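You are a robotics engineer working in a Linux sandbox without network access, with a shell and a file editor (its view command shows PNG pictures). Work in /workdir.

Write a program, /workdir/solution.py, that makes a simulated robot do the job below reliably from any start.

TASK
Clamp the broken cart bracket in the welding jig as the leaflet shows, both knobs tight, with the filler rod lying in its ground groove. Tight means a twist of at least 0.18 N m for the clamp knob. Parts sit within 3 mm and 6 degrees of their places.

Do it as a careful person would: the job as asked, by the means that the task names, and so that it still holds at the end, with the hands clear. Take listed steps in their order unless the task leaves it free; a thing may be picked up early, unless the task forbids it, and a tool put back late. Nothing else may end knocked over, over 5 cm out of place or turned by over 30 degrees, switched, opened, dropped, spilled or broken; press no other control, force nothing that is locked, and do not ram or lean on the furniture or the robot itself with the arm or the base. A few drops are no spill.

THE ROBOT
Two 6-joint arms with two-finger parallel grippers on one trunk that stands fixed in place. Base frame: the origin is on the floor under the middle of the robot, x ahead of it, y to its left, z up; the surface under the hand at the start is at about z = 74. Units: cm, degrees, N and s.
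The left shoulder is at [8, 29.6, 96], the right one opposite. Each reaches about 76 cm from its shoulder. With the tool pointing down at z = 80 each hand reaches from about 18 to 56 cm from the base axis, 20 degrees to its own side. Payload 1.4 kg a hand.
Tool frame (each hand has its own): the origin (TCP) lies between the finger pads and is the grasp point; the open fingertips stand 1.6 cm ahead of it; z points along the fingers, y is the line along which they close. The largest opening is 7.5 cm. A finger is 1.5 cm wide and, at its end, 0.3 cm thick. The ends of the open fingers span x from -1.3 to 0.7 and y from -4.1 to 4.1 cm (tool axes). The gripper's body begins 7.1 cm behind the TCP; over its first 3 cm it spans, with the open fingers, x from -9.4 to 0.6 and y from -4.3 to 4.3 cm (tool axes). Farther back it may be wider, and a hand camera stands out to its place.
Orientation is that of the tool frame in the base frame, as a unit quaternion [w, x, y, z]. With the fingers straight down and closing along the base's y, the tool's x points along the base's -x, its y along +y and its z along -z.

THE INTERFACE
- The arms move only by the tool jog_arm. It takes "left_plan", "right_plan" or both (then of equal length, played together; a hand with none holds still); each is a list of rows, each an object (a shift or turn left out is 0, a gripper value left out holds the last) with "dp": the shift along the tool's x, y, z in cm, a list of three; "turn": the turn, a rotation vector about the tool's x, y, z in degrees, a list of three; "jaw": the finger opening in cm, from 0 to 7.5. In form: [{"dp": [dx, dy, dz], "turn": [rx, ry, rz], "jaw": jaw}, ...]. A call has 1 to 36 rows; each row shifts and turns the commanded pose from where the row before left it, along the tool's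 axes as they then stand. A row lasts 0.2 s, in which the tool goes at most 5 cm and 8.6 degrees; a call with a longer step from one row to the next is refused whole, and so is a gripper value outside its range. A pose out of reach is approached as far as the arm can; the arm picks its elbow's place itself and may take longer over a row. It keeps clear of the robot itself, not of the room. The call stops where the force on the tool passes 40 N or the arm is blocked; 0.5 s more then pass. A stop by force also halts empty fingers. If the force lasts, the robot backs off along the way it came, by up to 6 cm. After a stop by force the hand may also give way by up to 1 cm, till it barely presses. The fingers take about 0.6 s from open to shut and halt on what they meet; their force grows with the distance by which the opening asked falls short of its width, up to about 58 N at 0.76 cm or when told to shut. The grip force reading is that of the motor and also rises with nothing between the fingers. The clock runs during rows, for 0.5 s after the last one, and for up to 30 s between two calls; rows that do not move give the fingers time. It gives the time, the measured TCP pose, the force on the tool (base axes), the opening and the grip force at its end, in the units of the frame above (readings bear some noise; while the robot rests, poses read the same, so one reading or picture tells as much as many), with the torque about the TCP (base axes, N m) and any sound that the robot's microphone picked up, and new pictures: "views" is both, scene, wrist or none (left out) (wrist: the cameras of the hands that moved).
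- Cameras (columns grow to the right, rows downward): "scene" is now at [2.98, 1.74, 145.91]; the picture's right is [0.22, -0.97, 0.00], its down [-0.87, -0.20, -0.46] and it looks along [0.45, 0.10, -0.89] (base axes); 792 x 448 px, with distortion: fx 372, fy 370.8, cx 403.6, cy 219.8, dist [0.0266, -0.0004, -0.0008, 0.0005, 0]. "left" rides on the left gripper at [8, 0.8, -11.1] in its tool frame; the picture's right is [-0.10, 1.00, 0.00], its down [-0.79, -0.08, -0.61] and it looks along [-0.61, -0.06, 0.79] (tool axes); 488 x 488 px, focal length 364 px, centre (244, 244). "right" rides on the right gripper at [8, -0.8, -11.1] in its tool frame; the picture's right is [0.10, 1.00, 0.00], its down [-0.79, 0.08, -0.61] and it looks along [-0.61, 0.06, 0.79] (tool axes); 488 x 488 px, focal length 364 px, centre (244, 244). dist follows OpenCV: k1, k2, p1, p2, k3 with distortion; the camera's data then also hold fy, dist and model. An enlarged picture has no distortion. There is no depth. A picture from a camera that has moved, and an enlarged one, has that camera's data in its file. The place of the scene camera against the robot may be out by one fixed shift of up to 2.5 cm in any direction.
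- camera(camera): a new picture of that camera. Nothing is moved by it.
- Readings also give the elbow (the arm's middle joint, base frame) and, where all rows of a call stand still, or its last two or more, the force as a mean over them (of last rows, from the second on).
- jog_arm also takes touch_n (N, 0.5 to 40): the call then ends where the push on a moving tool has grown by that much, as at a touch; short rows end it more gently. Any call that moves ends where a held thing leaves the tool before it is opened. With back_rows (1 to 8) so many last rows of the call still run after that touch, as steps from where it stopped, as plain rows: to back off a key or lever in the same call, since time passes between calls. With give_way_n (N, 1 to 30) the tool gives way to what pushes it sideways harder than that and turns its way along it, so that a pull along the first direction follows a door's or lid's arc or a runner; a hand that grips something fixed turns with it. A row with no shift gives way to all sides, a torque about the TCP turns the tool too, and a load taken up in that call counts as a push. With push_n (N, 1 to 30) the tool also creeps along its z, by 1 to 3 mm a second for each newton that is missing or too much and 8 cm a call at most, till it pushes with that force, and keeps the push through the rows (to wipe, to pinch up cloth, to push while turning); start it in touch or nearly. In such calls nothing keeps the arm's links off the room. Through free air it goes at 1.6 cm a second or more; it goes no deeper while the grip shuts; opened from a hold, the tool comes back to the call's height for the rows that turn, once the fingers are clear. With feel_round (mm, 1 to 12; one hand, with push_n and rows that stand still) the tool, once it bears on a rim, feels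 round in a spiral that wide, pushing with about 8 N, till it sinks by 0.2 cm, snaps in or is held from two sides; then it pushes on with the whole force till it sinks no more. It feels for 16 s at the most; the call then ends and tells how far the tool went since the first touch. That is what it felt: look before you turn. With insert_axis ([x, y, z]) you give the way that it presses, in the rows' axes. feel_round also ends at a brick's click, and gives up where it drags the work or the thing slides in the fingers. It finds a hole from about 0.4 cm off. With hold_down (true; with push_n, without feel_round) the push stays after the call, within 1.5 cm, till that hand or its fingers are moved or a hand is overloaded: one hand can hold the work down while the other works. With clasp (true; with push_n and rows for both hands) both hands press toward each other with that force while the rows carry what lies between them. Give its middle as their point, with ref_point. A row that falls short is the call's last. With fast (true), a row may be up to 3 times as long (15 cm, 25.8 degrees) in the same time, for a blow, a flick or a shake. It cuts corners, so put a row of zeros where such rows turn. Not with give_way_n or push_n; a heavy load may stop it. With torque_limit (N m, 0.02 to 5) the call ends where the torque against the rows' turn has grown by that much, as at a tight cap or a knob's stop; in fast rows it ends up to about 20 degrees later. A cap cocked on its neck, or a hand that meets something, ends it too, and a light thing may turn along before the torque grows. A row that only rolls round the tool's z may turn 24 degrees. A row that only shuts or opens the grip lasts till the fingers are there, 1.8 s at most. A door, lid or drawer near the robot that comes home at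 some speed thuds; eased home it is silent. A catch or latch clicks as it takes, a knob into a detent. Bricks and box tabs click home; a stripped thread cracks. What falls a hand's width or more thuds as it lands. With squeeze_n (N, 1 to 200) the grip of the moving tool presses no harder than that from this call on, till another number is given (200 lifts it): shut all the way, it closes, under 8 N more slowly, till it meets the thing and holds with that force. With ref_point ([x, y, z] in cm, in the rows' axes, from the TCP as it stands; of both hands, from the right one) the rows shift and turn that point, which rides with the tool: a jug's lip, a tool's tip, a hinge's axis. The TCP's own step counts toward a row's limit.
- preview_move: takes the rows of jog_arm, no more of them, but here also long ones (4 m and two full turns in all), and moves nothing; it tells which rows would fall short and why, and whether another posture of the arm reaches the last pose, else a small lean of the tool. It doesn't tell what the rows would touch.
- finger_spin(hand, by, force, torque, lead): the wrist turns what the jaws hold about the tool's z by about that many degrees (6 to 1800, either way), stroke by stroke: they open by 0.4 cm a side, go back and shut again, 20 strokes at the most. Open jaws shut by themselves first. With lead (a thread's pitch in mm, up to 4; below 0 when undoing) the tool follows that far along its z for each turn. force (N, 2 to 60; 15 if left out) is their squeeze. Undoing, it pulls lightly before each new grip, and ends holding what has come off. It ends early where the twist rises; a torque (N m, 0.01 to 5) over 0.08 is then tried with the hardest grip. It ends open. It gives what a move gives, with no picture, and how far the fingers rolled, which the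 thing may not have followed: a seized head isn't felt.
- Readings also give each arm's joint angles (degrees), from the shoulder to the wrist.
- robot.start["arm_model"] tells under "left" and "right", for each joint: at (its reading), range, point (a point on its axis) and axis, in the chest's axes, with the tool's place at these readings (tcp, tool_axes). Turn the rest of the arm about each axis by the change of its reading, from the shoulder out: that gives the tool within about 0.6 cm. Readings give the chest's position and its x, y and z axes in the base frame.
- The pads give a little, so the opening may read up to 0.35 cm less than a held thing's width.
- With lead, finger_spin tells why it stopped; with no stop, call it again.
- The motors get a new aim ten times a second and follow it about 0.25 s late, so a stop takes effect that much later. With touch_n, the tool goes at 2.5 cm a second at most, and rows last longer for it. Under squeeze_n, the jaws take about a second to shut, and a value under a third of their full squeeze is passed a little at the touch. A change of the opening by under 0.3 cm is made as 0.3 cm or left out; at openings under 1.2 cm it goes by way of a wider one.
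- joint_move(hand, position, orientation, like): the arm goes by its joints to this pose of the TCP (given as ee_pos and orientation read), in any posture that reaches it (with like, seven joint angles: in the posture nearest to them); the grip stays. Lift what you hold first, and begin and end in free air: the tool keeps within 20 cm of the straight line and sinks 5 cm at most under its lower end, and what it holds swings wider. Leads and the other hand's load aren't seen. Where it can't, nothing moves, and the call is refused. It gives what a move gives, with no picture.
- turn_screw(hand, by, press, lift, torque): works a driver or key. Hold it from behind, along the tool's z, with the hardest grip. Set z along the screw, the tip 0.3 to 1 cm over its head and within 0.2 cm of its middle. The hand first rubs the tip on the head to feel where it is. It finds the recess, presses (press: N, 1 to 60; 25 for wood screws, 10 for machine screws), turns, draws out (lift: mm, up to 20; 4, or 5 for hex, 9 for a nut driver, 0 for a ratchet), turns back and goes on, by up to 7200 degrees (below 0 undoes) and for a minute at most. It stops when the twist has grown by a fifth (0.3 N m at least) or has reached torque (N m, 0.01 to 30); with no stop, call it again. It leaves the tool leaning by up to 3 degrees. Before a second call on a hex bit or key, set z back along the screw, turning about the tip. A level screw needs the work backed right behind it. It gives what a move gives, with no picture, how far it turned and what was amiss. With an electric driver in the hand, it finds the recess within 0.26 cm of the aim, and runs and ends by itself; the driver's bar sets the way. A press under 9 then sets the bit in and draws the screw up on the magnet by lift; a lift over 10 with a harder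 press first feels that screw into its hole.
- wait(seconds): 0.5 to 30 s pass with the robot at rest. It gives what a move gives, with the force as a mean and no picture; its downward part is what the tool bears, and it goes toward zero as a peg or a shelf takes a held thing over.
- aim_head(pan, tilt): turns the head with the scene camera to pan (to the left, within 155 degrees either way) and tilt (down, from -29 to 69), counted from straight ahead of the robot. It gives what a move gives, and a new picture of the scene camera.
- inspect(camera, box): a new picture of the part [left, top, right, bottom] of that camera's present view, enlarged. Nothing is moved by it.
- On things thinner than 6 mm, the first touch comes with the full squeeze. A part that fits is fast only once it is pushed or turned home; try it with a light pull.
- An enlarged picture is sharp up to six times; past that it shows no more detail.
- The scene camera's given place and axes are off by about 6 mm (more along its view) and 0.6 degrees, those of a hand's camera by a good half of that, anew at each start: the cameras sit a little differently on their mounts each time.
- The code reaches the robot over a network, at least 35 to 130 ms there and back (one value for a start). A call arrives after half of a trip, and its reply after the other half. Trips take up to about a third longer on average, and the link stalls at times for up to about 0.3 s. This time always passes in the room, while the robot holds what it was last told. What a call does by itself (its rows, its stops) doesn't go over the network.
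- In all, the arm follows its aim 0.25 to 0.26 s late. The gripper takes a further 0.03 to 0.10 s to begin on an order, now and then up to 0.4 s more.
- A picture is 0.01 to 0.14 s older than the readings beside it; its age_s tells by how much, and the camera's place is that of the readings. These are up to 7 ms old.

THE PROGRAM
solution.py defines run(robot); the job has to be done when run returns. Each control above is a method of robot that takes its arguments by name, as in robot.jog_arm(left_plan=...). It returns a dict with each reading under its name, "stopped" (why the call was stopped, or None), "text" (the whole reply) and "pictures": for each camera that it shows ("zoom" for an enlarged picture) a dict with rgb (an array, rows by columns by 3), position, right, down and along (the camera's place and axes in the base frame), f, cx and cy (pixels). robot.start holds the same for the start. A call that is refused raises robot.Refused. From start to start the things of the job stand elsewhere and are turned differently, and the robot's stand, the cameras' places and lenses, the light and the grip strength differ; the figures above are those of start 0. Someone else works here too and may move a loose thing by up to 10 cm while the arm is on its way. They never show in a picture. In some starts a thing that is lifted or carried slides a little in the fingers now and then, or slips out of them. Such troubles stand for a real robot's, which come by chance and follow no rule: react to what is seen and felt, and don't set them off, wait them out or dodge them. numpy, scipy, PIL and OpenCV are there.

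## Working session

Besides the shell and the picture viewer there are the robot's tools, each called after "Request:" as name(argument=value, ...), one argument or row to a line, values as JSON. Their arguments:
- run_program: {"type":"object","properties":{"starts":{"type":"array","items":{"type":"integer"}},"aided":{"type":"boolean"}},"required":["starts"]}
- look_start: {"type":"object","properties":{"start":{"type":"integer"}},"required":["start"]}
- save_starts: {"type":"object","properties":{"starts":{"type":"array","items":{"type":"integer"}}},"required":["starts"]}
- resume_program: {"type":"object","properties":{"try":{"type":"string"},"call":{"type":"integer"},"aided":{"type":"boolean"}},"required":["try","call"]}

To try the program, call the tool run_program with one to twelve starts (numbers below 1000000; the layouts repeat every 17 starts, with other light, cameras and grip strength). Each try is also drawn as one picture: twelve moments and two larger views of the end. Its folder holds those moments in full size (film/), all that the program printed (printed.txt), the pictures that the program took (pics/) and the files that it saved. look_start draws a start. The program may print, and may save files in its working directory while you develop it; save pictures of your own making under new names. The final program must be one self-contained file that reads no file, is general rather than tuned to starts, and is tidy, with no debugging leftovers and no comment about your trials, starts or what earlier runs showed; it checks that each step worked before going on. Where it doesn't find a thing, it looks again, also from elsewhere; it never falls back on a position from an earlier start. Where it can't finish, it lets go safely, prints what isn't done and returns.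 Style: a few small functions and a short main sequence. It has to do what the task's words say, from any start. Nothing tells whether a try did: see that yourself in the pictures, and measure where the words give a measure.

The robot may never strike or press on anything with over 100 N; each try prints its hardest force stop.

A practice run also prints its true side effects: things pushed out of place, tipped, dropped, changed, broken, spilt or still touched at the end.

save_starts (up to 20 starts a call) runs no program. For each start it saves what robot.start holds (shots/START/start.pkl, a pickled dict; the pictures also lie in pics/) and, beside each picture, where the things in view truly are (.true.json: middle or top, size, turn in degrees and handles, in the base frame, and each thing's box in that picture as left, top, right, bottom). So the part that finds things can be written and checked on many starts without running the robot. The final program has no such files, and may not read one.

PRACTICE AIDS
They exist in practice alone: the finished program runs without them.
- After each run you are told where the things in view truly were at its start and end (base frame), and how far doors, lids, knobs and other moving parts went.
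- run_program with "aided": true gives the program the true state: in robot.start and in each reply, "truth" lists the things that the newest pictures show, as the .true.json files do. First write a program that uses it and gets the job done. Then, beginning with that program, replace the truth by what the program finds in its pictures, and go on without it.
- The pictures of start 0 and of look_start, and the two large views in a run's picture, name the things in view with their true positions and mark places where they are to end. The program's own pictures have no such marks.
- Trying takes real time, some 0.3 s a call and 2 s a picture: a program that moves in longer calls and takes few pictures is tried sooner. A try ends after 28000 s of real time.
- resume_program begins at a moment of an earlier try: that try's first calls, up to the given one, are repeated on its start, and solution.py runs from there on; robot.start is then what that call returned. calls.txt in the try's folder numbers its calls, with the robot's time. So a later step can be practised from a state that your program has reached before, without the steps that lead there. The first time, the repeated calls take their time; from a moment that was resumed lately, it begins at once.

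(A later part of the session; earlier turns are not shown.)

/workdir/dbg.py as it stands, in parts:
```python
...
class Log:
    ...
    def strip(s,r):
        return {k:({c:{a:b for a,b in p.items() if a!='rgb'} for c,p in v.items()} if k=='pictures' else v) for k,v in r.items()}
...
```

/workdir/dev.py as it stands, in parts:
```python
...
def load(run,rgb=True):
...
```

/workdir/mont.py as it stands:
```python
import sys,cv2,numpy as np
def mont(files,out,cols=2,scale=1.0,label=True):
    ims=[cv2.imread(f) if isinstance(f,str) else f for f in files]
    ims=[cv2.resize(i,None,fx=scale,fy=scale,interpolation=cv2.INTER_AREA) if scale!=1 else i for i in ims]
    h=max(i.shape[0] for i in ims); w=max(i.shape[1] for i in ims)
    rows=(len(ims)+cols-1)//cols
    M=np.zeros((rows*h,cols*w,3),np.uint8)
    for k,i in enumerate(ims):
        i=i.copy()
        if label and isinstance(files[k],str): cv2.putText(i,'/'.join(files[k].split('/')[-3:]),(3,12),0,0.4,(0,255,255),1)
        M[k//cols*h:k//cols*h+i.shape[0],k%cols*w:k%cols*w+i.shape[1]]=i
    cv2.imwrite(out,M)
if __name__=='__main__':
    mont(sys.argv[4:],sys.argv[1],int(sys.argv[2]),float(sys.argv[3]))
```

```bash
cd /workdir; for s in 5 15 6 14 4 11; do echo "== $s"; grep -E "STEP|SEATED|TROUBLE|DROP|stop|short|spent" runs/020_start$s/dbg.txt | cut -c1-150 | grep -v "^.*STEP" | head -30; done
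```

```text
== 5
[118 133s] SEATED block 0.88 [ 0.08  0.01 -0.11  0.01  0.01  0.04] d021 d022
[154 169s] SEATED pin 0.76 [ 0.11 -0.35 -0.07  0.05  0.    0.13] d027 d028
[186 199s] SEATED pin 0.78 [ 0.19 -0.16  0.    0.04 -0.03  0.09] d033 d034
[225 233s] SEATED heel 0.81 [ 0.12 -1.42  0.02  0.2  -0.09 -0.23] d039 d040
[266 268s] SEATED heel 0.87 [ 0.51 -1.01  0.15  0.11  0.07 -0.08] d045 d046
[298 301s] SEATED round 0.76 [-0.26  1.31 -0.32  0.05  0.01  0.07] d051 d052
[351 361s] SEATED square 0.72 [0.05 2.08 0.24 0.09 0.   0.02] d060 d061
[419 433s] SEATED strap 0.81 [ 1.92 -0.36  0.33  0.06  0.04 -0.02] d069 d070
[447 458s] SEATED strap 0.87 [ 1.71 -0.26  0.05  0.04  0.05 -0.  ] d075 d076
[650 611s]    stop jog_arm stopped in row 5 (left hand): the torque grew by the amount asked; the commanded pose is now the measured one
[650 611s]    short ['stopped in row 5 (left hand): the torque grew by the amount asked; the commanded pose is now the measured one'] [  0.54   0.27 -
[659 624s] SEATED knob 0.63 [-0.07 -0.43 -5.07  0.04  0.   -0.02] d086 d087
[743 752s]    stop jog_arm stopped in row 10 (right hand): the torque grew by the amount asked; the commanded pose is now the measured one
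[743 752s]    short ['stopped in row 10 (right hand): the torque grew by the amount asked; the commanded pose is now the measured one'] [ -0.68  -0.75
[750 763s]    stop jog_arm stopped in row 3 (right hand): the torque grew by the amount asked; the commanded pose is now the measured one
[750 763s]    short ['stopped in row 3 (right hand): the torque grew by the amount asked; the commanded pose is now the measured one'] [ -2.35   0.13 
[757 772s] SEATED knob 0.65 [ 0.07 -0.52  0.19  0.04 -0.01 -0.01] d098 d099
[832 812s] SEATED rod 0.76 [ 0.94 -0.28  0.09 -0.18 -0.01  0.09] d104 d105
[832 812s] spent {'camera': (128, 72), 'jog_arm': (359, 495), 'aim_head': (1, 1), 'inspect': (99, 65), 'preview_move': (245, 47)}
== 15
[82 122s] SEATED block 0.91 [-0.16  0.09 -0.11  0.03 -0.05  0.12] d021 d022
[119 158s] SEATED pin 0.78 [-0.11 -0.12  0.43  0.05  0.01  0.09] d029 d030
[153 188s] SEATED pin 0.81 [-0.06 -0.05  0.28 -0.01  0.01  0.08] d035 d036
[231 228s] SEATED heel 0.77 [ 0.76 -0.71  0.86  0.31 -0.17 -0.45] d041 d042
[268 261s] SEATED heel 0.75 [ 0.99 -0.52  1.08  0.34 -0.16 -0.55] d047 d048
[301 293s] SEATED heel 0.75 [ 0.73 -0.71  0.79  0.31 -0.21 -0.46] d053 d054
[336 324s] SEATED heel 0.76 [ 0.7  -0.73  0.98  0.31 -0.2  -0.44] d059 d060
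[367 353s] SEATED heel 0.75 [ 0.76 -0.63  0.93  0.31 -0.13 -0.48] d065 d066
[400 381s] SEATED heel 0.77 [ 0.59 -0.82  0.5   0.32 -0.2  -0.41] d071 d072
[441 415s] SEATED heel 0.77 [ 0.58 -0.75  0.48  0.34 -0.17 -0.41] d077 d078
[473 441s] SEATED heel 0.78 [ 0.54 -0.8   0.55  0.33 -0.19 -0.39] d083 d084
[504 466s] SEATED heel 0.76 [ 0.67 -0.69  0.81  0.31 -0.11 -0.43] d089 d090
[545 498s] SEATED heel 0.77 [ 0.56 -0.84  0.57  0.34 -0.2  -0.39] d095 d096
[585 530s] SEATED heel 0.77 [ 0.67 -0.74  0.93  0.33 -0.18 -0.43] d101 d102
[619 558s] SEATED heel 0.76 [ 0.76 -0.66  0.6   0.33 -0.16 -0.47] d107 d108
[619 558s] spent {'camera': (140, 73), 'jog_arm': (289, 292), 'aim_head': (1, 2), 'inspect': (113, 70), 'preview_move': (76, 20)}
== 6
[90 123s] SEATED block 0.90 [-0.2   0.17  0.25 -0.03 -0.07  0.11] d025 d026
[124 156s] SEATED pin 0.76 [-0.08 -0.01  0.07  0.04 -0.03  0.09] d031 d032
[152 184s] SEATED pin 0.76 [-0.06 -0.23  0.3   0.05  0.    0.09] d037 d038
[192 223s] SEATED heel 0.75 [-0.23 -1.12 -0.23  0.43 -0.23 -0.58] d043 d044
[227 254s] SEATED heel 0.75 [-0.21 -1.11 -0.61  0.45 -0.23 -0.6 ] d049 d050
[258 284s] SEATED heel 0.75 [-0.39 -1.07 -0.28  0.47 -0.16 -0.62] d055 d056
[295 317s] SEATED heel 0.74 [-0.25 -1.14 -0.51  0.43 -0.24 -0.58] d061 d062
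[326 346s] SEATED heel 0.75 [-0.39 -1.1  -0.37  0.46 -0.17 -0.6 ] d067 d068
[361 376s] SEATED heel 0.74 [-0.25 -1.1  -0.05  0.49 -0.22 -0.63] d073 d074
[392 403s] SEATED heel 0.74 [-0.34 -1.11 -0.2   0.47 -0.2  -0.61] d079 d080
[429 432s] SEATED heel 0.74 [-0.2  -1.08 -0.25  0.51 -0.22 -0.65] d085 d086
[464 460s] SEATED heel 0.74 [-0.29 -1.2  -0.22  0.37 -0.23 -0.54] d091 d092
[495 486s] SEATED heel 0.74 [-0.72 -1.25 -0.59  0.37 -0.14 -0.53] d097 d098
[534 518s] SEATED heel 0.74 [-0.25 -1.11 -0.25  0.5  -0.25 -0.64] d103 d104
[565 545s] SEATED heel 0.74 [-0.39 -1.11 -0.01  0.39 -0.14 -0.55] d109 d110
[565 545s] spent {'camera': (136, 79), 'jog_arm': (281, 278), 'aim_head': (1, 1), 'inspect': (114, 78), 'preview_move': (33, 14)}
== 14
[88 129s] TROUBLE the block does not go in
[176 186s] SEATED block 0.91 [ 0.37 -0.    0.56 -0.02 -0.01  0.07] d034 d035
[217 227s] SEATED pin 0.72 [-0.19 -0.18 -0.24  0.07 -0.04  0.07] d042 d043
[247 258s] SEATED pin 0.76 [-0.09 -0.21  0.1   0.05  0.03  0.07] d048 d049
[279 295s] SEATED heel 0.89 [-0.29 -1.4  -0.25  0.1  -0.01 -0.04] d054 d055
[315 331s] SEATED round 0.73 [-0.07  1.47 -0.21 -0.07 -0.08  0.12] d060 d061
[348 363s] SEATED square 0.68 [ 0.25  1.9   0.57  0.1  -0.08  0.02] d066 d067
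[394 399s] SEATED strap 0.86 [ 0.96 -0.49 -0.35  0.02  0.01 -0.01] d072 d073
[430 429s] SEATED strap 0.82 [-1.43  0.    0.46  0.06  0.   -0.03] d078 d079
[567 569s]    stop jog_arm stopped in row 10 (right hand): the torque grew by the amount asked; the commanded pose is now the measured one
[567 569s]    short ['stopped in row 10 (right hand): the torque grew by the amount asked; the commanded pose is now the measured one'] [  0.61  -1.  
[576 583s] SEATED knob 0.62 [ 0.28  0.03 -1.41  0.    0.06  0.01] d089 d090
[718 734s]    stop jog_arm stopped in row 10 (right hand): the torque grew by the amount asked; the commanded pose is now the measured one
[718 734s]    short ['stopped in row 10 (right hand): the torque grew by the amount asked; the commanded pose is now the measured one'] [ -0.31  -0.83
[727 749s] SEATED knob 0.64 [ 0.17 -0.15 -0.59  0.01  0.05 -0.01] d100 d101
[775 776s] SEATED rod 0.46 [-0.02 -0.22 -0.3  -0.05 -0.01  0.06] d106 d107
[775 776s] spent {'camera': (144, 78), 'jog_arm': (359, 505), 'aim_head': (1, 2), 'inspect': (94, 60), 'preview_move': (177, 31)}
== 4
[95 141s] TROUBLE the block does not go in
[150 161s] TROUBLE the block is not where it was
[279 213s] SEATED block 0.91 [ 0.4  -0.01  0.49  0.03 -0.03  0.06] d033 d034
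[312 248s] SEATED pin 0.74 [ 0.   -0.24 -0.22  0.03 -0.03  0.11] d039 d040
[347 283s] SEATED pin 0.80 [ 0.03 -0.36  0.17  0.02  0.03  0.07] d045 d046
[382 318s] SEATED heel 0.83 [-0.63 -0.9  -0.31  0.17 -0.22 -0.22] d051 d052
[415 350s] SEATED heel 0.80 [-0.61 -0.91 -0.33  0.19 -0.26 -0.26] d057 d058
[461 390s] SEATED heel 0.80 [-0.69 -0.92 -0.6   0.18 -0.19 -0.24] d063 d064
[497 420s] SEATED heel 0.84 [-0.52 -0.91 -0.3   0.19 -0.24 -0.24] d069 d070
[536 452s] SEATED heel 0.82 [-0.72 -0.86 -0.75  0.2  -0.2  -0.23] d075 d076
[569 479s] SEATED heel 0.82 [-0.51 -0.93 -0.39  0.19 -0.25 -0.26] d081 d082
[605 510s] SEATED heel 0.82 [-0.57 -0.86 -0.35  0.17 -0.23 -0.25] d087 d088
[647 544s] SEATED heel 0.81 [-0.64 -0.93 -0.56  0.22 -0.25 -0.23] d093 d094
[688 579s] SEATED heel 0.81 [-0.68 -0.88 -0.3   0.17 -0.21 -0.24] d099 d100
[725 610s] SEATED heel 0.81 [-0.71 -0.88 -0.45  0.2  -0.22 -0.23] d105 d106
[764 641s] SEATED heel 0.79 [-0.7  -1.03 -0.6   0.24 -0.25 -0.24] d111 d112
[802 672s] SEATED heel 0.80 [-0.64 -0.92 -0.6   0.2  -0.23 -0.24] d117 d118
[802 672s] spent {'camera': (177, 100), 'jog_arm': (342, 344), 'aim_head': (1, 2), 'inspect': (124, 79), 'preview_move': (158, 33)}
== 11
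[85 126s] SEATED block 0.90 [ 0.1   0.03 -0.12 -0.02  0.09  0.07] d023 d024
[116 159s] SEATED pin 0.76 [ 0.14 -0.48 -0.12  0.07  0.02  0.14] d029 d030
[149 190s] SEATED pin 0.80 [ 0.11 -0.17  0.05  0.03 -0.01  0.1 ] d035 d036
[270 237s] SEATED heel 0.88 [ 0.34 -1.17  0.39  0.05  0.09 -0.07] d041 d042
[308 269s] SEATED round 0.77 [-0.2   1.01 -0.86  0.04 -0.03  0.09] d047 d048
[344 303s] SEATED square 0.72 [ 0.26  1.9  -0.05 -0.01  0.04  0.07] d053 d054
[376 339s] SEATED strap 0.82 [ 1.84 -0.6   0.1   0.07  0.08 -0.01] d059 d060
[380 347s] TROUBLE the strap is out of reach
[384 357s] TROUBLE the strap is out of reach
[388 366s] TROUBLE the strap is out of reach
[388 366s] spent {'camera': (77, 47), 'jog_arm': (140, 145), 'aim_head': (1, 1), 'inspect': (69, 49), 'preview_move': (101, 23)}
```

```bash
cd /workdir && python3 mont.py v/a.png 2 0.8 runs/020_start6/d043.jpg runs/020_start6/d044.jpg runs/020_start14/d106.jpg runs/020_start14/d107.jpg; sed -n '/STEP rod/,$p' runs/020_start14/dbg.txt | cut -c1-170;  sed -n '/STEP rod/,$p' runs/020_start5/dbg.txt | cut -c1-170
```

```text
[746 753s] STEP rod right 0.01 [ 35.   -13.39  77.2   30.67  20.    -0.  ] [46.78 -8.19 80.2  -0.31 20.   -0.  ]
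[746 753s]    travel right [ 35.   -13.39  80.65  30.67  20.    -0.  ] hits 0 3 cruise 80.65
[749 756s]    locate rod 0.55 [-0.15  0.15 -0.15  0.08  0.14  0.12] d102
[751 757s]    locate rod 0.52 [ 0.1   0.01  0.04  0.01 -0.08  0.01] d103
[753 758s]    gripped 0.35 0.50 [ 0.04  0.12 -0.02 -0.03 -0.02 -0.06] [-0.4  0.2  0.5]
[754 759s]    travel right [46.76 -8.18 82.65 -0.68 20.32 -0.02] hits 0 3 cruise 86.57
[758 763s]    measure 0.43 slid [ 0.86 -0.19 -0.48 -0.34 -0.43 -0.25] hand [ 0.02 -0.32  0.    0.02  0.32 -0.05] d104 d105
[758 763s]       miss [-1.    0.65  0.22  0.27  0.05 -2.06] 0.28
[760 765s]       miss [ 0.18 -0.1   0.26 -0.2   0.08  0.09] 0.23
[762 766s]       miss [ 0.21 -0.34  0.11  0.02  0.21  0.22] 0.22
[764 768s]       miss [ 0.19 -0.23  0.16 -0.04  0.18  0.16] 0.19
[766 769s]       miss [ 0.19 -0.01 -0.02  0.03  0.05  0.17] 0.06
[767 770s]       sink 0.40 [ 0.02  0.   -0.11  0.02  0.05 -0.17] [-1.3  0.6  0.7] [-0.02  0.02  0.05]
[768 770s]       at [-0.02 -0.12  0.15 -0.03  0.06  0.09]
[769 771s]       sink 0.11 [ 0.09 -0.    0.13 -0.03  0.04 -0.11] [-1.2 -1.4 -1. ] [ 0.01 -0.01  0.  ]
[770 772s]       down [-0.03 -0.06  0.18 -0.04  0.05 -0.08]
[775 776s] SEATED rod 0.46 [-0.02 -0.22 -0.3  -0.05 -0.01  0.06] d106 d107
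[775 776s] spent {'camera': (144, 78), 'jog_arm': (359, 505), 'aim_head': (1, 2), 'inspect': (94, 60), 'preview_move': (177, 31)}
[801 781s] STEP rod left 0.20 [ 26.59 -13.04  77.17 -32.64  10.     0.  ] [43.07  6.86 80.19 -0.17 10.    0.  ]
[801 781s]    travel left [ 26.59 -13.04  80.62 -32.64  10.     0.  ] hits 0 3 cruise 80.63
[804 784s]    locate rod 0.62 [ 0.23 -0.12 -0.08 -0.18  0.12 -0.04] d100
[806 785s]    locate rod 0.57 [-0.23  0.    0.38 -0.02  0.01 -0.  ] d101
[808 786s]    gripped 0.36 0.50 [-0.04  0.11  0.   -0.03  0.05 -0.07] [ 1.2 -0.6  1.3]
[809 787s]    travel left [43.06  6.89 82.52  0.14  9.71 -0.08] hits 0 3 cruise 86.47
[813 793s]    measure 0.54 slid [-0.78 -0.39 -2.16  0.29  0.43 -0.16] hand [ 0.02 -0.69  0.06  0.11 -0.27  0.03] d102 d103
[813 793s]       miss [ 1.05  1.37  1.95 -0.36 -0.13 -2.23] 0.45
[815 794s]       miss [-0.02 -0.3   0.3  -0.06  0.03  0.02] 0.08
[817 796s]       miss [-0.14 -0.16 -0.14  0.03 -0.07  0.18] 0.09
[819 797s]       miss [-0.01  0.03 -0.13 -0.1   0.02  0.03] 0.11
[821 799s]       miss [-0.16 -0.23 -0.1   0.08 -0.07  0.15] 0.11
[823 800s]       miss [-0.12 -0.15 -0.09  0.   -0.02  0.02] 0.02
[824 801s]       sink 0.55 [-0.   -0.11  0.11  0.02 -0.04 -0.36] [0.6 0.8 2.3] [0.01 0.   0.  ]
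[825 802s]       at [ 0.06  0.08  0.1   0.02 -0.05  0.08]
[826 804s]       sink 0.10 [-0.    0.   -0.    0.01  0.02 -0.02] [ 0.4 -1.2  3.5] [-0.05  0.02 -0.05]
[827 805s]       down [ 0.07  0.08  0.1   0.02 -0.05 -0.01]
[832 812s] SEATED rod 0.76 [ 0.94 -0.28  0.09 -0.18 -0.01  0.09] d104 d105
[832 812s] spent {'camera': (128, 72), 'jog_arm': (359, 495), 'aim_head': (1, 1), 'inspect': (99, 65), 'preview_move': (245, 47)}
```

View /workdir/v/a.png

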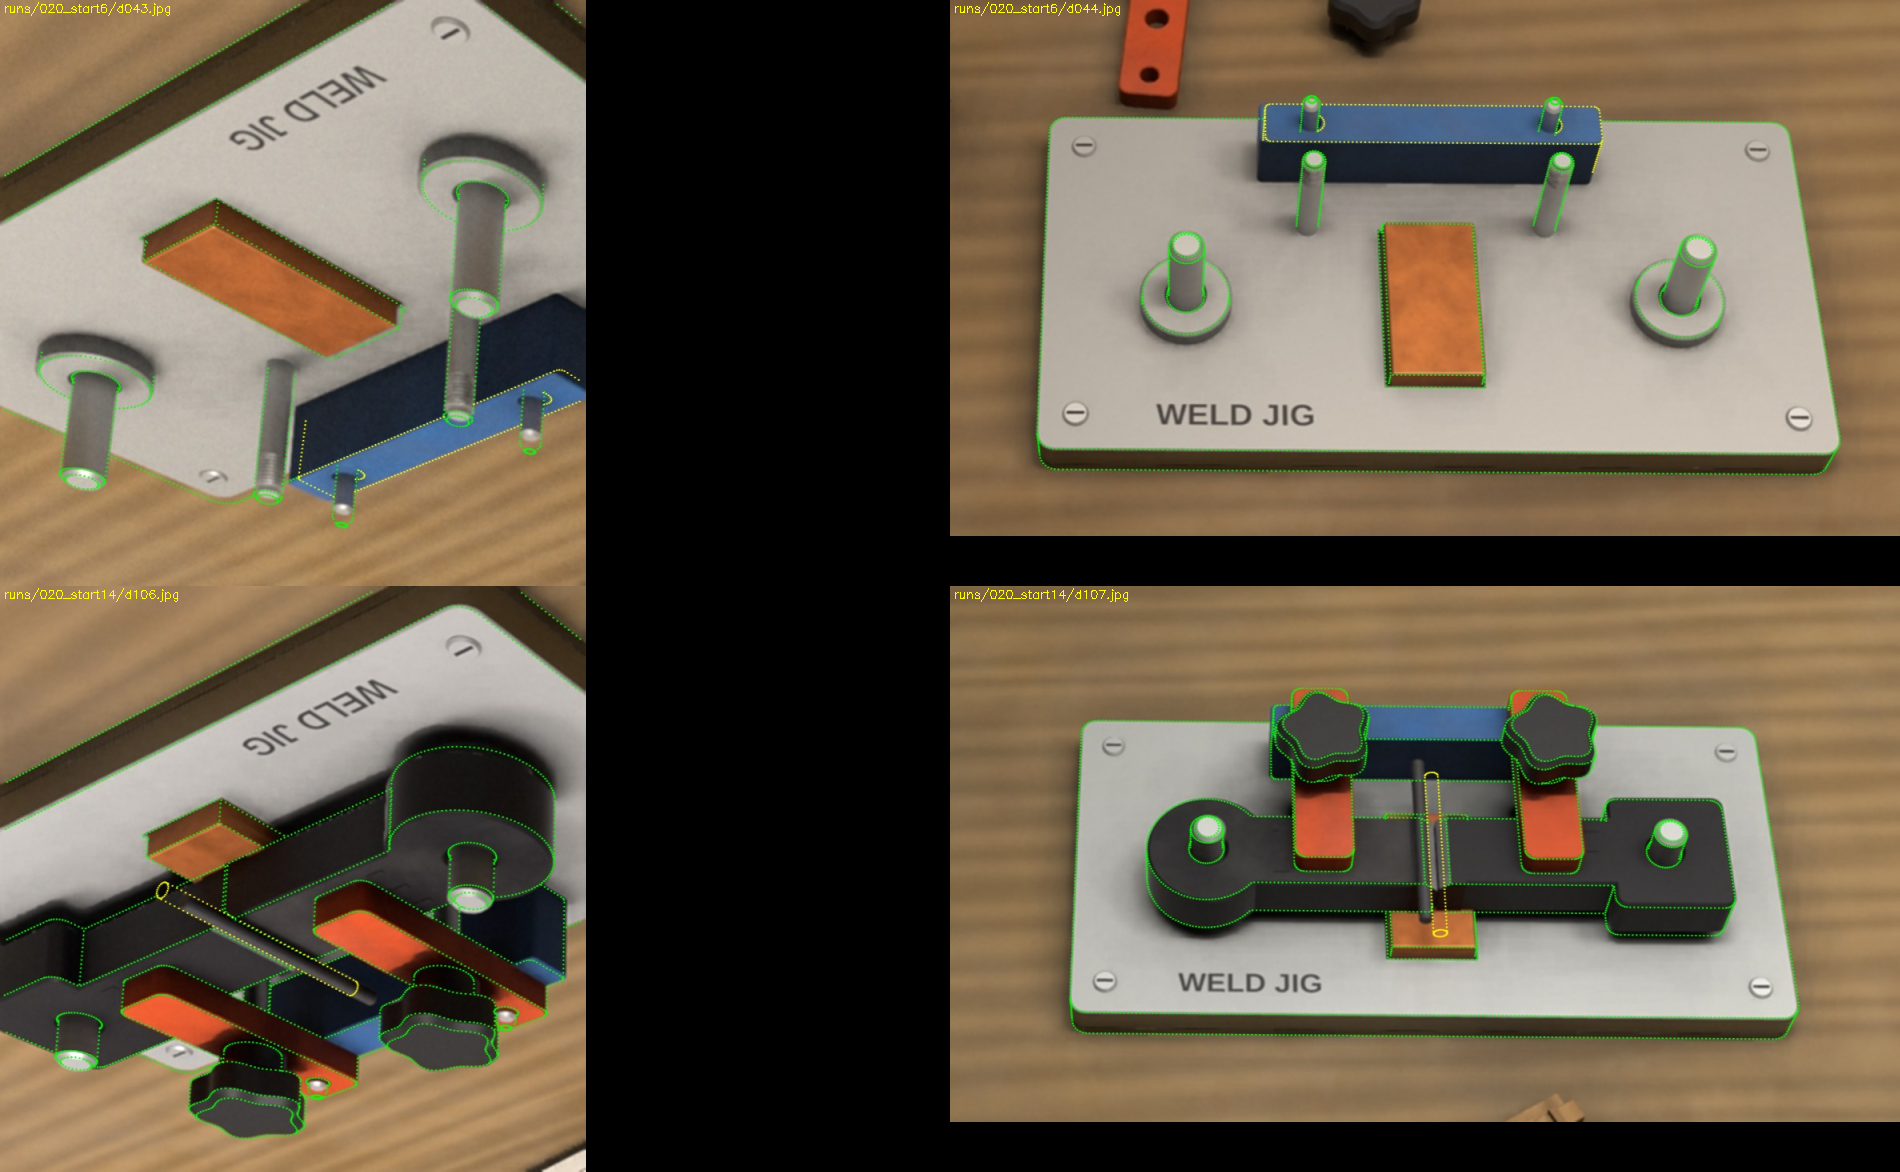

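```bash
cd /workdir && python3 mont.py v/a.png 2 0.9 runs/020_start14/d104.jpg runs/020_start14/d105.jpg runs/020_start5/d102.jpg runs/020_start5/d103.jpg; for s in 14 4; do sed -n '/STEP block/,/SEATED block/p' runs/020_start$s/dbg.txt | cut -c1-170 | grep -v travel; done; python3 - <<'E'
import json
for t in json.load(open('/workdir/shots/5/pics/000_scene.true.json'))['things'] if isinstance(json.load(open('/workdir/shots/5/pics/000_scene.true.json')),dict) else json.load(open('/workdir/shots/5/pics/000_scene.true.json')):
    print({k:v for k,v in t.items() if k in('name','size','foot_top_z')})
E
```

```text
[48 90s] STEP block left 1.53 [57.68 12.78 76.76 52.83 35.    0.  ] [46.52 -8.19 77.45 -0.31 35.   -0.  ]
[51 98s]    locate block 0.72 [-0.44  0.45  0.23 -0.19  0.01  0.16] d017
[53 99s]    locate block 0.74 [ 0.17  0.09  0.35  0.02  0.24 -0.05] d018
[56 101s]    gripped 3.17 3.20 [-0.1   0.05 -0.03 -0.02 -0.04 -0.03] [-1.6  0.7 -0.5]
[61 108s]    measure 0.59 slid [-0.31 -4.14 -1.36  0.08  0.01  0.24] hand [-0.07  0.52 -0.36 -0.11 -0.26 -0.16] d019 d020
[61 108s]       miss [-0.64  3.08  1.62  0.33 -0.18 -2.07] 0.43
[63 109s]       miss [ 0.15  0.62  0.42 -0.14  0.11 -0.17] 0.19
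[65 111s]       miss [-0.02  0.06  0.26 -0.07  0.05 -0.07] 0.09
[67 112s]       miss [-0.08 -0.19 -0.44  0.   -0.02 -0.04] 0.03
[68 113s]       sink 1.14 [ 0.71 -0.78 -0.31  0.06  0.09 -0.36] [-3.7 -1.1  9.7] [ 0.26 -0.3  -0.01]
[69 114s]       at [ 0.76 -0.85  0.    0.01  0.02  0.28]
[72 116s]    measure 0.66 slid [ 0.49  2.75  1.63 -0.02  0.09 -0.18] hand [ 0.    0.61 -0.4  -0.09 -0.23 -0.18] d021 d022
[72 116s]       miss [-0.88 -2.64 -1.69 -0.   -0.3  -0.8 ] 0.35
[74 118s]       miss [ 0.34 -0.99 -0.86 -0.05 -0.22  0.01] 0.25
[76 119s]       miss [ 0.11 -0.44  0.18  0.05  0.01 -0.09] 0.06
[77 120s]       sink 1.19 [-0.18 -0.37 -0.17  0.02 -0.16 -0.63] [-2.   1.4  3.1] [-0.08  0.22 -0.02]
[78 121s]       at [-0.2   0.03  0.06  0.   -0.24  0.04]
[81 123s]    measure 0.73 slid [-0.34  0.46  0.19 -0.03  0.    0.03] hand [ 0.09  0.58 -0.02  0.1  -0.09 -0.19] d023 d024
[81 123s]       miss [ 0.45 -0.55 -0.04  0.05  0.1  -1.31] 0.11
[83 125s]       miss [ 0.26 -0.04  0.17 -0.   -0.01 -0.27] 0.02
[85 126s]       miss [ 0.12  0.04  0.11 -0.05  0.   -0.15] 0.06
[86 127s]       sink 1.25 [ 0.01 -0.33 -0.    0.05 -0.02 -0.59] [-1.2  1.1  6.3] [-0.09  0.37 -0.05]
[87 128s]       at [-0.08 -0.4   0.03  0.07 -0.17  0.12]
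[88 129s] TROUBLE the block does not go in
[91 133s]    put down 0.75 [-0.02  0.3  -0.83  0.03 -0.04 -0.01] d025
[93 135s]       sink 0.90 [ 0.29 -0.1  -0.16  0.08  0.03 -0.41] [-4.2  2.4  9.5] [-0.09  0.37 -0.09]
[121 144s] STEP block right 0.01 [32.3  -2.39 76.83 -1.16 20.   -0.  ] [46.76 -8.19 77.52 -0.31 20.   -0.  ]
[124 146s]    locate block 0.63 [-0.29 -0.12  0.21  0.1   0.06  0.  ] d026
[126 148s]    locate block 0.58 [ 0.01  0.47  0.27  0.01 -0.05  0.04] d027
[128 149s]    gripped 3.17 3.20 [-0.22  0.25 -0.04  0.04 -0.02  0.01] [-2.3 -1.   1.4]
[133 154s]    measure 0.74 slid [ 0.29 -0.01 -0.72  0.04 -0.06  0.04] hand [0.   0.52 0.06 0.1  0.08 0.06] d028 d029
[133 154s]       miss [ 0.06 -0.74  0.87 -0.05  0.13 -2.38] 0.17
[135 155s]       miss [-0.33 -0.45  0.02  0.09 -0.05  0.08] 0.10
[137 157s]       miss [-0.15 -0.34 -0.34  0.11 -0.06  0.18] 0.14
[139 158s]       miss [-0.01  0.13  0.   -0.03 -0.09  0.14] 0.09
[141 159s]       miss [ 0.07 -0.07 -0.01  0.11 -0.02  0.24] 0.11
[143 160s]       miss [-0.    0.02 -0.07  0.08 -0.04  0.16] 0.09
[144 161s]       sink 0.94 [ 0.11  0.    0.02 -0.02  0.12 -0.32] [-1.1 -1.1  6.1] [0.13 0.3  0.03]
[145 162s]       at [ 0.08 -0.21  0.07  0.02  0.1   0.11]
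[148 164s]    measure 0.73 slid [-0.24  0.25  0.03  0.    0.   -0.01] hand [-0.08  0.72  0.09  0.04  0.06 -0.03] d030 d031
[148 164s]       miss [ 0.22 -0.25 -0.16  0.09 -0.01 -1.34] 0.10
[150 165s]       miss [ 0.09  0.02 -0.11 -0.04 -0.11 -0.26] 0.12
[152 167s]       miss [ 0.06  0.1  -0.15 -0.04 -0.1  -0.19] 0.12
[154 168s]       miss [ 0.1   0.01 -0.15  0.09 -0.03 -0.02] 0.10
[156 169s]       miss [-0.01  0.02  0.16  0.06 -0.06 -0.  ] 0.10
[158 170s]       miss [-0.03  0.05  0.27 -0.    0.03  0.01] 0.03
[159 171s]       sink 1.09 [-0.09 -0.11 -0.13  0.08 -0.04 -0.5 ] [-1.9 -0.2  5.9] [-0.17 -0.22 -0.05]
[160 172s]       at [-0.08 -0.36 -0.35  0.14 -0.04  0.01]
[163 175s]    measure 0.75 slid [ 0.13  0.08 -0.14 -0.01 -0.    0.  ] hand [-0.09  0.76  0.2  -0.06  0.2  -0.07] d032 d033
[163 175s]       miss [-0.19 -0.13  0.16 -0.22  0.11 -1.3 ] 0.25
[165 176s]       miss [-0.24 -0.08  0.23 -0.01  0.17 -0.24] 0.18
[167 178s]       miss [ 0.04 -0.04  0.05  0.03  0.06 -0.1 ] 0.07
[168 179s]       sink 1.20 [-0.11  0.   -0.02 -0.02 -0.   -1.14] [-0.8 -0.7 -3.1] [0.   0.02 0.  ]
[169 179s]       at [-0.1  -0.02 -0.05 -0.07 -0.03 -0.62]
[170 180s]       sink 0.44 [-0.02  0.11  0.11  0.02 -0.01 -0.2 ] [-0.7 -1.1  5. ] [0.11 0.06 0.02]
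[171 181s]       down [-0.16  0.01 -0.05 -0.05 -0.01  0.17]
[176 186s] SEATED block 0.91 [ 0.37 -0.    0.56 -0.02 -0.01  0.07] d034 d035
[48 97s] STEP block left 1.44 [ 55.56   4.68  76.76 -65.32  35.     0.  ] [42.4  -3.44 77.45 -0.64 35.   -0.  ]
[51 106s]    locate block 0.58 [-0.08 -0.08 -0.12 -0.18  0.24  0.1 ] d017
[53 107s]    locate block 0.52 [-0.13 -0.1   0.18  0.08  0.12 -0.04] d018
[55 108s]    gripped 3.16 3.20 [ 0.01  0.26  0.1  -0.05 -0.01  0.  ] [-0.4  0.6  0.4]
[60 114s]    measure 0.82 slid [-0.21  0.51  0.49 -0.03 -0.07  0.07] hand [-0.06  0.31 -0.39 -0.12 -0.15 -0.1 ] d019 d020
[60 114s]       miss [ 0.4  -0.98  0.64  0.44  0.12 -2.19] 0.48
[62 116s]       miss [ 0.11 -0.03 -0.14  0.1   0.04 -0.19] 0.11
[64 117s]       miss [-0.02 -0.13 -0.17  0.12  0.02 -0.02] 0.13
[66 119s]       miss [ 0.04 -0.05 -0.26 -0.   -0.01  0.02] 0.01
[67 120s]       sink 1.08 [-0.01 -1.18  0.03  0.45 -0.03 -0.52] [-2.5  0.8  3.5] [-0.04 -0.14  0.01]
[68 120s]       at [-0.1  -1.28  0.45  0.57 -0.07  0.01]
[71 123s]    measure 0.69 slid [ 0.32 -0.62 -0.54 -0.01 -0.02  0.05] hand [-0.04  0.31 -0.39 -0.09 -0.17 -0.16] d021 d022
[71 123s]       miss [-0.55  0.94  0.47 -0.26 -0.2  -1.17] 0.34
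[73 124s]       miss [ 0.18  0.06  0.45 -0.05  0.08 -0.4 ] 0.10
[75 125s]       miss [ 0.02 -0.2  -0.4   0.02  0.07 -0.16] 0.09
[77 127s]       miss [ 0.02 -0.19 -0.4   0.04  0.05 -0.1 ] 0.08
[78 128s]       sink 1.20 [-0.11 -0.68 -0.38  0.24 -0.18 -0.55] [-2.3  2.5  7.8] [-0.08  0.29 -0.03]
[79 129s]       at [-0.17 -0.75  0.11  0.29 -0.25  0.13]
[82 131s]    measure 0.65 slid [-0.19 -0.89 -1.3   0.02 -0.07  0.05] hand [-0.01  0.41 -0.42 -0.1  -0.12 -0.15] d023 d024
[82 131s]       miss [-0.13  0.92  1.42 -0.09 -0.01 -1.11] 0.13
[84 132s]       miss [ 0.26  0.04  0.33  0.07  0.1  -0.38] 0.13
[86 134s]       miss [ 0.28  0.2  -0.31 -0.02  0.11 -0.22] 0.12
[88 135s]       miss [ 0.27 -0.04 -0.07  0.01  0.1  -0.12] 0.11
[90 136s]       miss [ 0.26 -0.06 -0.07  0.02  0.09 -0.12] 0.10
[92 138s]       miss [-0.08  0.09 -0.2  -0.06 -0.04 -0.05] 0.08
[93 139s]       sink 1.15 [-0.21 -1.29  0.32  0.34 -0.1  -0.46] [-2.2  1.5  7.7] [-0.08  0.18 -0.02]
[94 140s]       at [-0.19 -1.66  0.62  0.54 -0.14  0.17]
[95 141s] TROUBLE the block does not go in
[98 144s]    put down 0.70 [ 0.54  1.21  1.43  0.12 -0.   -0.2 ] d025
[100 146s]       sink 0.90 [-0.59 -0.61 -0.26  0.17 -0.22 -0.62] [-2.4  2.4  8. ] [ 0.02  0.36 -0.06]
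[147 158s] STEP block left 0.06 [ 31.61   8.03  76.83 -30.57  20.     0.  ] [42.63 -3.44 77.52 -0.64 20.   -0.  ]
[150 161s]    locate block 0.10 [ 0.03 -0.02 -3.89  0.07 -1.41  1.65] d026
[150 161s] TROUBLE the block is not where it was
[156 166s]    found block 0.83 (array([25.08, 10.66]), 149)
[240 180s] STEP block right 0.32 [ 24.79  10.84  76.81 -30.79  10.    -0.  ] [42.81 -3.44 77.51 -0.64 10.   -0.  ]
[243 183s]    locate block 0.66 [ 0.09  0.48  0.04 -0.06 -0.    0.15] d027
[245 184s]    locate block 0.62 [ 0.41  0.21  0.13 -0.05 -0.02  0.1 ] d028
[248 186s]    gripped 3.16 3.20 [-0.08  0.34  0.14 -0.01  0.1   0.07] [0.7 2.4 1.6]
[253 192s]    measure 0.79 slid [ 0.71  0.32 -0.5  -0.    0.21 -0.4 ] hand [-0.18 -0.46 -0.    0.06  0.1  -0.12] d029 d030
[253 192s]       miss [-0.24  0.44  0.54 -0.35 -0.43 -1.82] 0.57
[255 194s]       miss [ 0.09 -0.32 -0.17  0.11 -0.12  0.1 ] 0.16
[257 195s]       miss [-0.09 -0.18 -0.22  0.08 -0.07  0.2 ] 0.11
[259 197s]       miss [-0.09 -0.17 -0.21  0.11 -0.05  0.14] 0.12
[261 198s]       miss [-0.16 -0.07 -0.19  0.06 -0.01  0.04] 0.07
[262 199s]       sink 1.06 [ 0.12 -0.11  0.01  0.03  0.   -0.73] [-0.2 -0.3 -2.8] [ 0.01  0.   -0.02]
[263 200s]       at [ 0.16  0.11  0.14 -0.04  0.03 -0.29]
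[266 202s]    measure 0.75 slid [ 0.23 -0.13 -0.15 -0.01  0.01  0.01] hand [-0.1  -0.34  0.16 -0.02  0.15 -0.19] d031 d032
[266 202s]       miss [-0.33  0.07 -0.01  0.1   0.01 -1.47] 0.10
[268 204s]       miss [-0.33  0.1  -0.01 -0.05 -0.08 -0.15] 0.10
[270 206s]       miss [-0.29  0.01  0.01 -0.   -0.04 -0.09] 0.04
[271 207s]       sink 1.19 [ 0.   -0.12 -0.11 -0.01 -0.04 -1.16] [-1.  -1.5 -3.3] [ 0.04 -0.03  0.  ]
[272 207s]       at [ 0.22  0.08 -0.05 -0.    0.02 -0.63]
[273 208s]       sink 0.43 [ 0.01  0.   -0.    0.01 -0.04 -0.44] [-0.1  0.3 -2.7] [ 0.02 -0.04  0.02]
[274 209s]       down [ 0.22  0.06 -0.07 -0.01  0.02 -0.15]
[279 213s] SEATED block 0.91 [ 0.4  -0.01  0.49  0.03 -0.03  0.06] d033 d034
{'name': 'backing block', 'size': [3.2, 6.0, 2.0], 'foot_top_z': [74.0, 76.0]}
{'name': 'heel bar', 'size': [12.0, 1.6, 2.8], 'foot_top_z': [74.0, 76.8]}
{'name': 'locating pin', 'size': [1.2, 1.2, 5.4], 'foot_top_z': [74.5, 79.9]}
{'name': 'locating pin', 'size': [1.2, 1.2, 5.4], 'foot_top_z': [74.5, 79.9]}
{'name': 'round bracket half', 'size': [10.8, 4.6, 2.0], 'foot_top_z': [74.0, 76.0]}
{'name': 'square bracket half', 'size': [10.9, 4.8, 2.0], 'foot_top_z': [74.0, 76.0]}
{'name': 'clamp strap', 'size': [2.2, 7.7, 1.0], 'foot_top_z': [74.0, 75.0]}
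{'name': 'clamp strap', 'size': [2.2, 7.7, 1.0], 'foot_top_z': [74.0, 75.0]}
{'name': 'filler rod', 'size': [0.5, 7.0, 0.5], 'foot_top_z': [75.4, 75.9]}
{'name': 'clamp knob', 'size': [3.4, 3.5, 2.3], 'foot_top_z': [74.0, 76.3]}
{'name': 'clamp knob', 'size': [3.4, 3.5, 2.3], 'foot_top_z': [74.0, 76.3]}
{'name': 'rod rest', 'size': [3.0, 6.8, 1.7], 'foot_top_z': [74.0, 75.7]}
{'name': 'pin block', 'size': [8.4, 4.0, 2.3], 'foot_top_z': [74.0, 76.3]}
```

View /workdir/v/a.png

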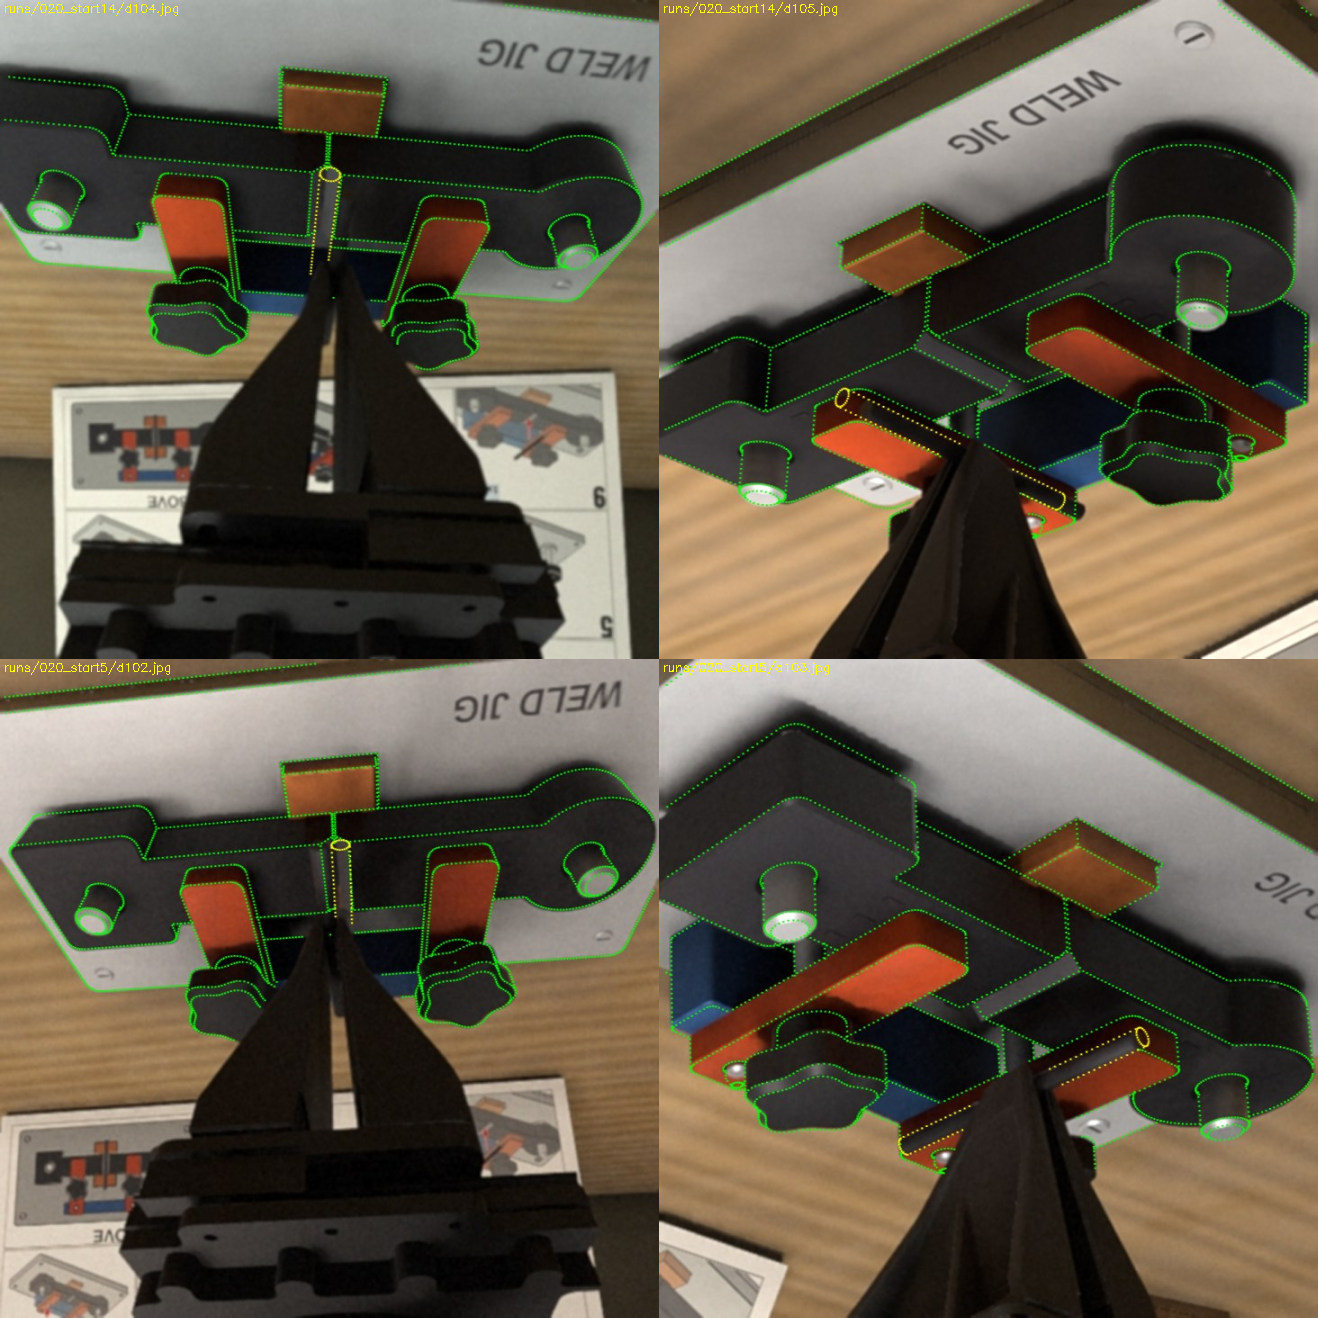

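```bash
cd /workdir && cat > st.py <<'E'
import sys,glob,re
for f in sorted(glob.glob(f'runs/{sys.argv[1]}_start*/dbg.txt'),key=lambda f:int(f.split('start')[1].split('/')[0])):
    out=[];cur=None
    for l in open(f):
        l=l.split('] ',1)[-1].strip()
        if l.startswith('STEP'): w=l.split(); out.append(f' {w[1][:3]}.{w[2][0]}')
        elif l.startswith('FETCH'): out.append(' FETCH')
        elif l.startswith('at '): out.append('+')
        elif l.startswith('put down'): out.append('v')
        elif l.startswith('TROUBLE'): out.append(f'!({l[8:].replace("the ","")})')
        elif l.startswith('DROP'): out.append('DROP')
        elif l.startswith('NOT on'): out.append('N')
        elif l.startswith('UNSEATED'): out.append('U')
        elif l.startswith('Traceback'): out.append('CRASH')
        elif l.startswith('stop') and 'torque grew' not in l: out.append('S')
    print(f.split('start')[1].split('/')[0]+':',''.join(out))
E
python3 st.py 020; grep -E "swing|knob|sink" runs/020_start5/dbg.txt | sed -n '/STEP knob/,$p' | cut -c1-130 | awk 'NR<14 || (NR>60 && NR<100) || NR>135' | head -80
```

```text
4:  blo.l+++!(block does not go in)v blo.l!(block is not where it was) blo.r++ pin.l+ pin.l+ hee.r+ hee.r+ hee.r+ hee.r+ hee.r+ hee.r+ hee.r+ hee.r+ hee.r+ hee.r+ hee.r+ hee.r+
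5:  blo.l+ pin.l+ pin.l+ hee.r+ hee.l+ rou.l+ squ.rv squ.r+ str.lv str.l+ str.l+ kno.l+ kno.r+ rod.l+
6:  blo.l+++ pin.l+ pin.l+ hee.r+ hee.r+ hee.r+ hee.r+ hee.r+ hee.r+ hee.r+ hee.r+ hee.r+ hee.r+ hee.r+ hee.r+
11:  blo.l++ pin.l+ pin.l+ hee.l+ rou.l+ squ.r+ str.l+ str.l!(strap is out of reach) str.l!(strap is out of reach) str.l!(strap is out of reach)
14:  blo.l+++!(block does not go in)v blo.r+++ pin.l++ pin.l+ hee.r+ rou.l+ squ.r+ str.l+ str.r+ kno.r+ kno.r+ rod.r+
15:  blo.l+ pin.l++ pin.l+ hee.r+ hee.r+ hee.r+ hee.r+ hee.r+ hee.r+ hee.r+ hee.r+ hee.r+ hee.r+ hee.r+ hee.r+
[566 479s] STEP knob left 0.05 [ 30.04   6.46  76.74 -53.89  20.     0.  ] [ 46.19  11.36  82.83 -30.17  20.     0.  ]
[569 483s]    locate knob 0.45 [-0.05  0.18 -0.16  0.04 -0.37 -0.01] d077
[571 484s]    locate knob 0.41 [-0.02 -0.03  0.54  0.08  0.12 -0.04] d078
[585 496s]       sink 0.58 [-0.01 -0.13 -0.14  0.01  0.   -0.43] [ 0.4 -1.6  3.1] [ 0.23  0.1  -0.03]
[587 499s]       swing 0 -72 True [-1.8  1.   0.3] [-0.04 -0.01  0.03] 3.23
[588 500s]       sink -1.20 [ 0.15 -0.01 -0.82  0.03  0.03  0.26] [ -1.2  -2.7 -16.1] [-0.07  0.    0.  ]
[589 501s]       sink 0.90 [ 0.03  0.22  0.29 -0.03 -0.02 -0.16] [ 2.7 -1.6  0.4] [-0.02  0.13 -0.04]
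[591 503s]       swing -72 0 True [ 1.8 -0.8  0.2] [-0.02  0.01 -0.03] 5.04
[592 504s]    knob 0.49 [ 0.12 -0.02 -1.3  -0.   -0.01 -0.06] 6.04 d081
[594 507s]       swing 0 -73 True [-1.4 -0.6  1.5] [-0.14 -0.82  0.03] 3.21
[595 508s]       swing -72 0 True [ 1.2 -0.3  0.4] [ 0.01  0.01 -0.01] 5.02
[596 511s]       swing 0 -73 True [-5.4  0.3 -0.7] [ 0.01 -0.75  0.02] 3.25
[597 512s]       swing -72 0 True [-0.5  0.1  0.3] [ 0.02  0.01 -0.04] 5.04
[649 608s]       swing -72 0 True [ 0.4 -0.8 -0.4] [-0.02 -0.01  0.  ] 4.96
[650 611s]       swing 0 -73 False [ 1.6 -0.5  2.8] [ 0.15  0.03 -0.11] 3.27
[651 613s]       swing -21 -27 True [0.5 0.5 1.7] [0.06 0.03 0.17] 3.27
[652 615s]       swing -27 -33 True [-4.9  0.4  0.1] [ 0.03 -0.59  0.27] 3.27
[653 617s]       swing -33 -39 True [ 1.3 -0.2  3. ] [0.16 0.06 0.13] 3.27
[654 619s]       swing -39 -45 True [-2.8 -0.3  0.6] [ 0.11 -0.19  0.4 ] 3.27
[659 624s] SEATED knob 0.63 [-0.07 -0.43 -5.07  0.04  0.   -0.02] d086 d087
[663 628s] STEP knob right 0.42 [ 49.02 -23.21  76.74  50.72  20.    -0.  ] [46.51  2.1  82.83 77.83 20.    0.  ]
[666 631s]    locate knob 0.50 [-0.71  0.3  -0.23 -0.16  0.02  0.07] d088
[668 632s]    locate knob 0.51 [-0.5  -0.16 -0.43  0.05  0.   -0.07] d089
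[678 641s]       sink 0.79 [-0.22  0.11  0.01 -0.06  0.01 -0.56] [-1.1 -0.4  3.3] [ 0.01 -0.15  0.01]
[680 644s]       swing 0 -72 True [-1.9 -1.7  2.5] [-0.09  0.1   0.  ] 3.25
[681 645s]       sink -1.20 [ 0.02  0.11 -0.11  0.06  0.03  0.25] [ -1.2  -2.2 -12.2] [ 0.21 -0.12  0.04]
[682 646s]       sink 0.90 [ 0.   -0.11 -0.   -0.05 -0.02 -0.19] [2.1 2.2 1.7] [-0.09  0.12 -0.01]
[684 648s]       swing -72 0 True [1.9 1.5 0.3] [-0.03  0.   -0.01] 5.04
[685 648s]    knob 0.49 [-0.23 -0.1   1.92 -0.01  0.   -0.01] 6.09 d092
[687 651s]       swing 0 -73 True [-0.5  1.   0.4] [-0.08  0.02  0.  ] 3.21
[688 652s]       swing -72 0 True [-0.5 -1.3 -0.3] [-0.01  0.   -0.01] 5.02
[689 654s]       swing 0 -73 True [-2.1 -1.6  0.2] [ 0.04 -0.24 -0.01] 3.25
[690 656s]       swing -72 0 True [-1.8 -0.3 -0.8] [ 0.04  0.03 -0.03] 5.04
[691 658s]       swing 0 -73 True [-1.8 -1.1  0.4] [ 0.01 -0.2   0.03] 3.25
[692 659s]       swing -72 0 True [0.9 0.9 0.1] [-0.02 -0.01 -0.01] 5.04
[693 661s]       swing 0 -73 True [-2.2 -0.6 -0.3] [-0.27 -0.07 -0.06] 3.23
[694 662s]       swing -72 0 True [1.3 2.2 0.9] [ 0.    0.02 -0.02] 5.04
[695 665s]       swing 0 -73 True [-2.4 -1.5  0.2] [ 0.01 -0.1   0.04] 3.25
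[696 666s]       swing -72 0 True [-2.1 -0.5 -0.2] [0.03 0.01 0.01] 5.05
[697 667s]    knob 0.50 [-0.21 -0.01 -0.91 -0.01 -0.    0.  ] 5.97 d093
[699 669s]       swing 0 -73 True [-3.4 -2.   1.3] [ 0.19 -0.21  0.02] 3.21
[700 671s]       swing -72 0 True [-2.7 -2.7  0.8] [-0.02 -0.04 -0.02] 5.02
[701 673s]       swing 0 -73 True [0.2 1.5 0.1] [-0.31  0.18 -0.04] 3.25
[702 674s]       swing -72 0 True [1.3 1.1 0.2] [ 0.05  0.   -0.03] 5.05
[703 676s]       swing 0 -73 True [-2.3 -1.5  0.3] [-0.03 -0.06  0.02] 3.25
[704 678s]       swing -72 0 True [-2.   0.2 -0.1] [-0.01 -0.01  0.  ] 5.05
[705 680s]       swing 0 -73 True [-0.9 -1.1  0.8] [-0.02 -0.02  0.  ] 3.27
[706 681s]       swing -72 0 True [-1.2 -1.7 -0.6] [ 0.01 -0.01 -0.03] 4.96
[707 684s]       swing 0 -73 True [-3.  -2.6 -0.6] [ 0.22 -0.15  0.04] 3.27
[708 685s]       swing -72 0 True [-1.9 -0.7 -0.5] [ 0.01  0.   -0.04] 4.96
[709 686s]    knob 0.50 [-0.26 -0.03 -3.19 -0.01 -0.   -0.  ] 5.84 d094
[711 689s]       swing 0 -73 True [-2.4 -1.8 -0.7] [ 0.31 -0.27  0.03] 3.21
[751 765s]       swing -1 -7 True [2.4 0.3 0.8] [0.16 0.07 0.32] 3.23
[752 767s]       swing -7 -13 True [ 3.2 -0.2  1.4] [0.15 0.36 0.52] 3.23
[757 772s] SEATED knob 0.65 [ 0.07 -0.52  0.19  0.04 -0.01 -0.01] d098 d099
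[824 801s]       sink 0.55 [-0.   -0.11  0.11  0.02 -0.04 -0.36] [0.6 0.8 2.3] [0.01 0.   0.  ]
[826 804s]       sink 0.10 [-0.    0.   -0.    0.01  0.02 -0.02] [ 0.4 -1.2  3.5] [-0.05  0.02 -0.05]
```

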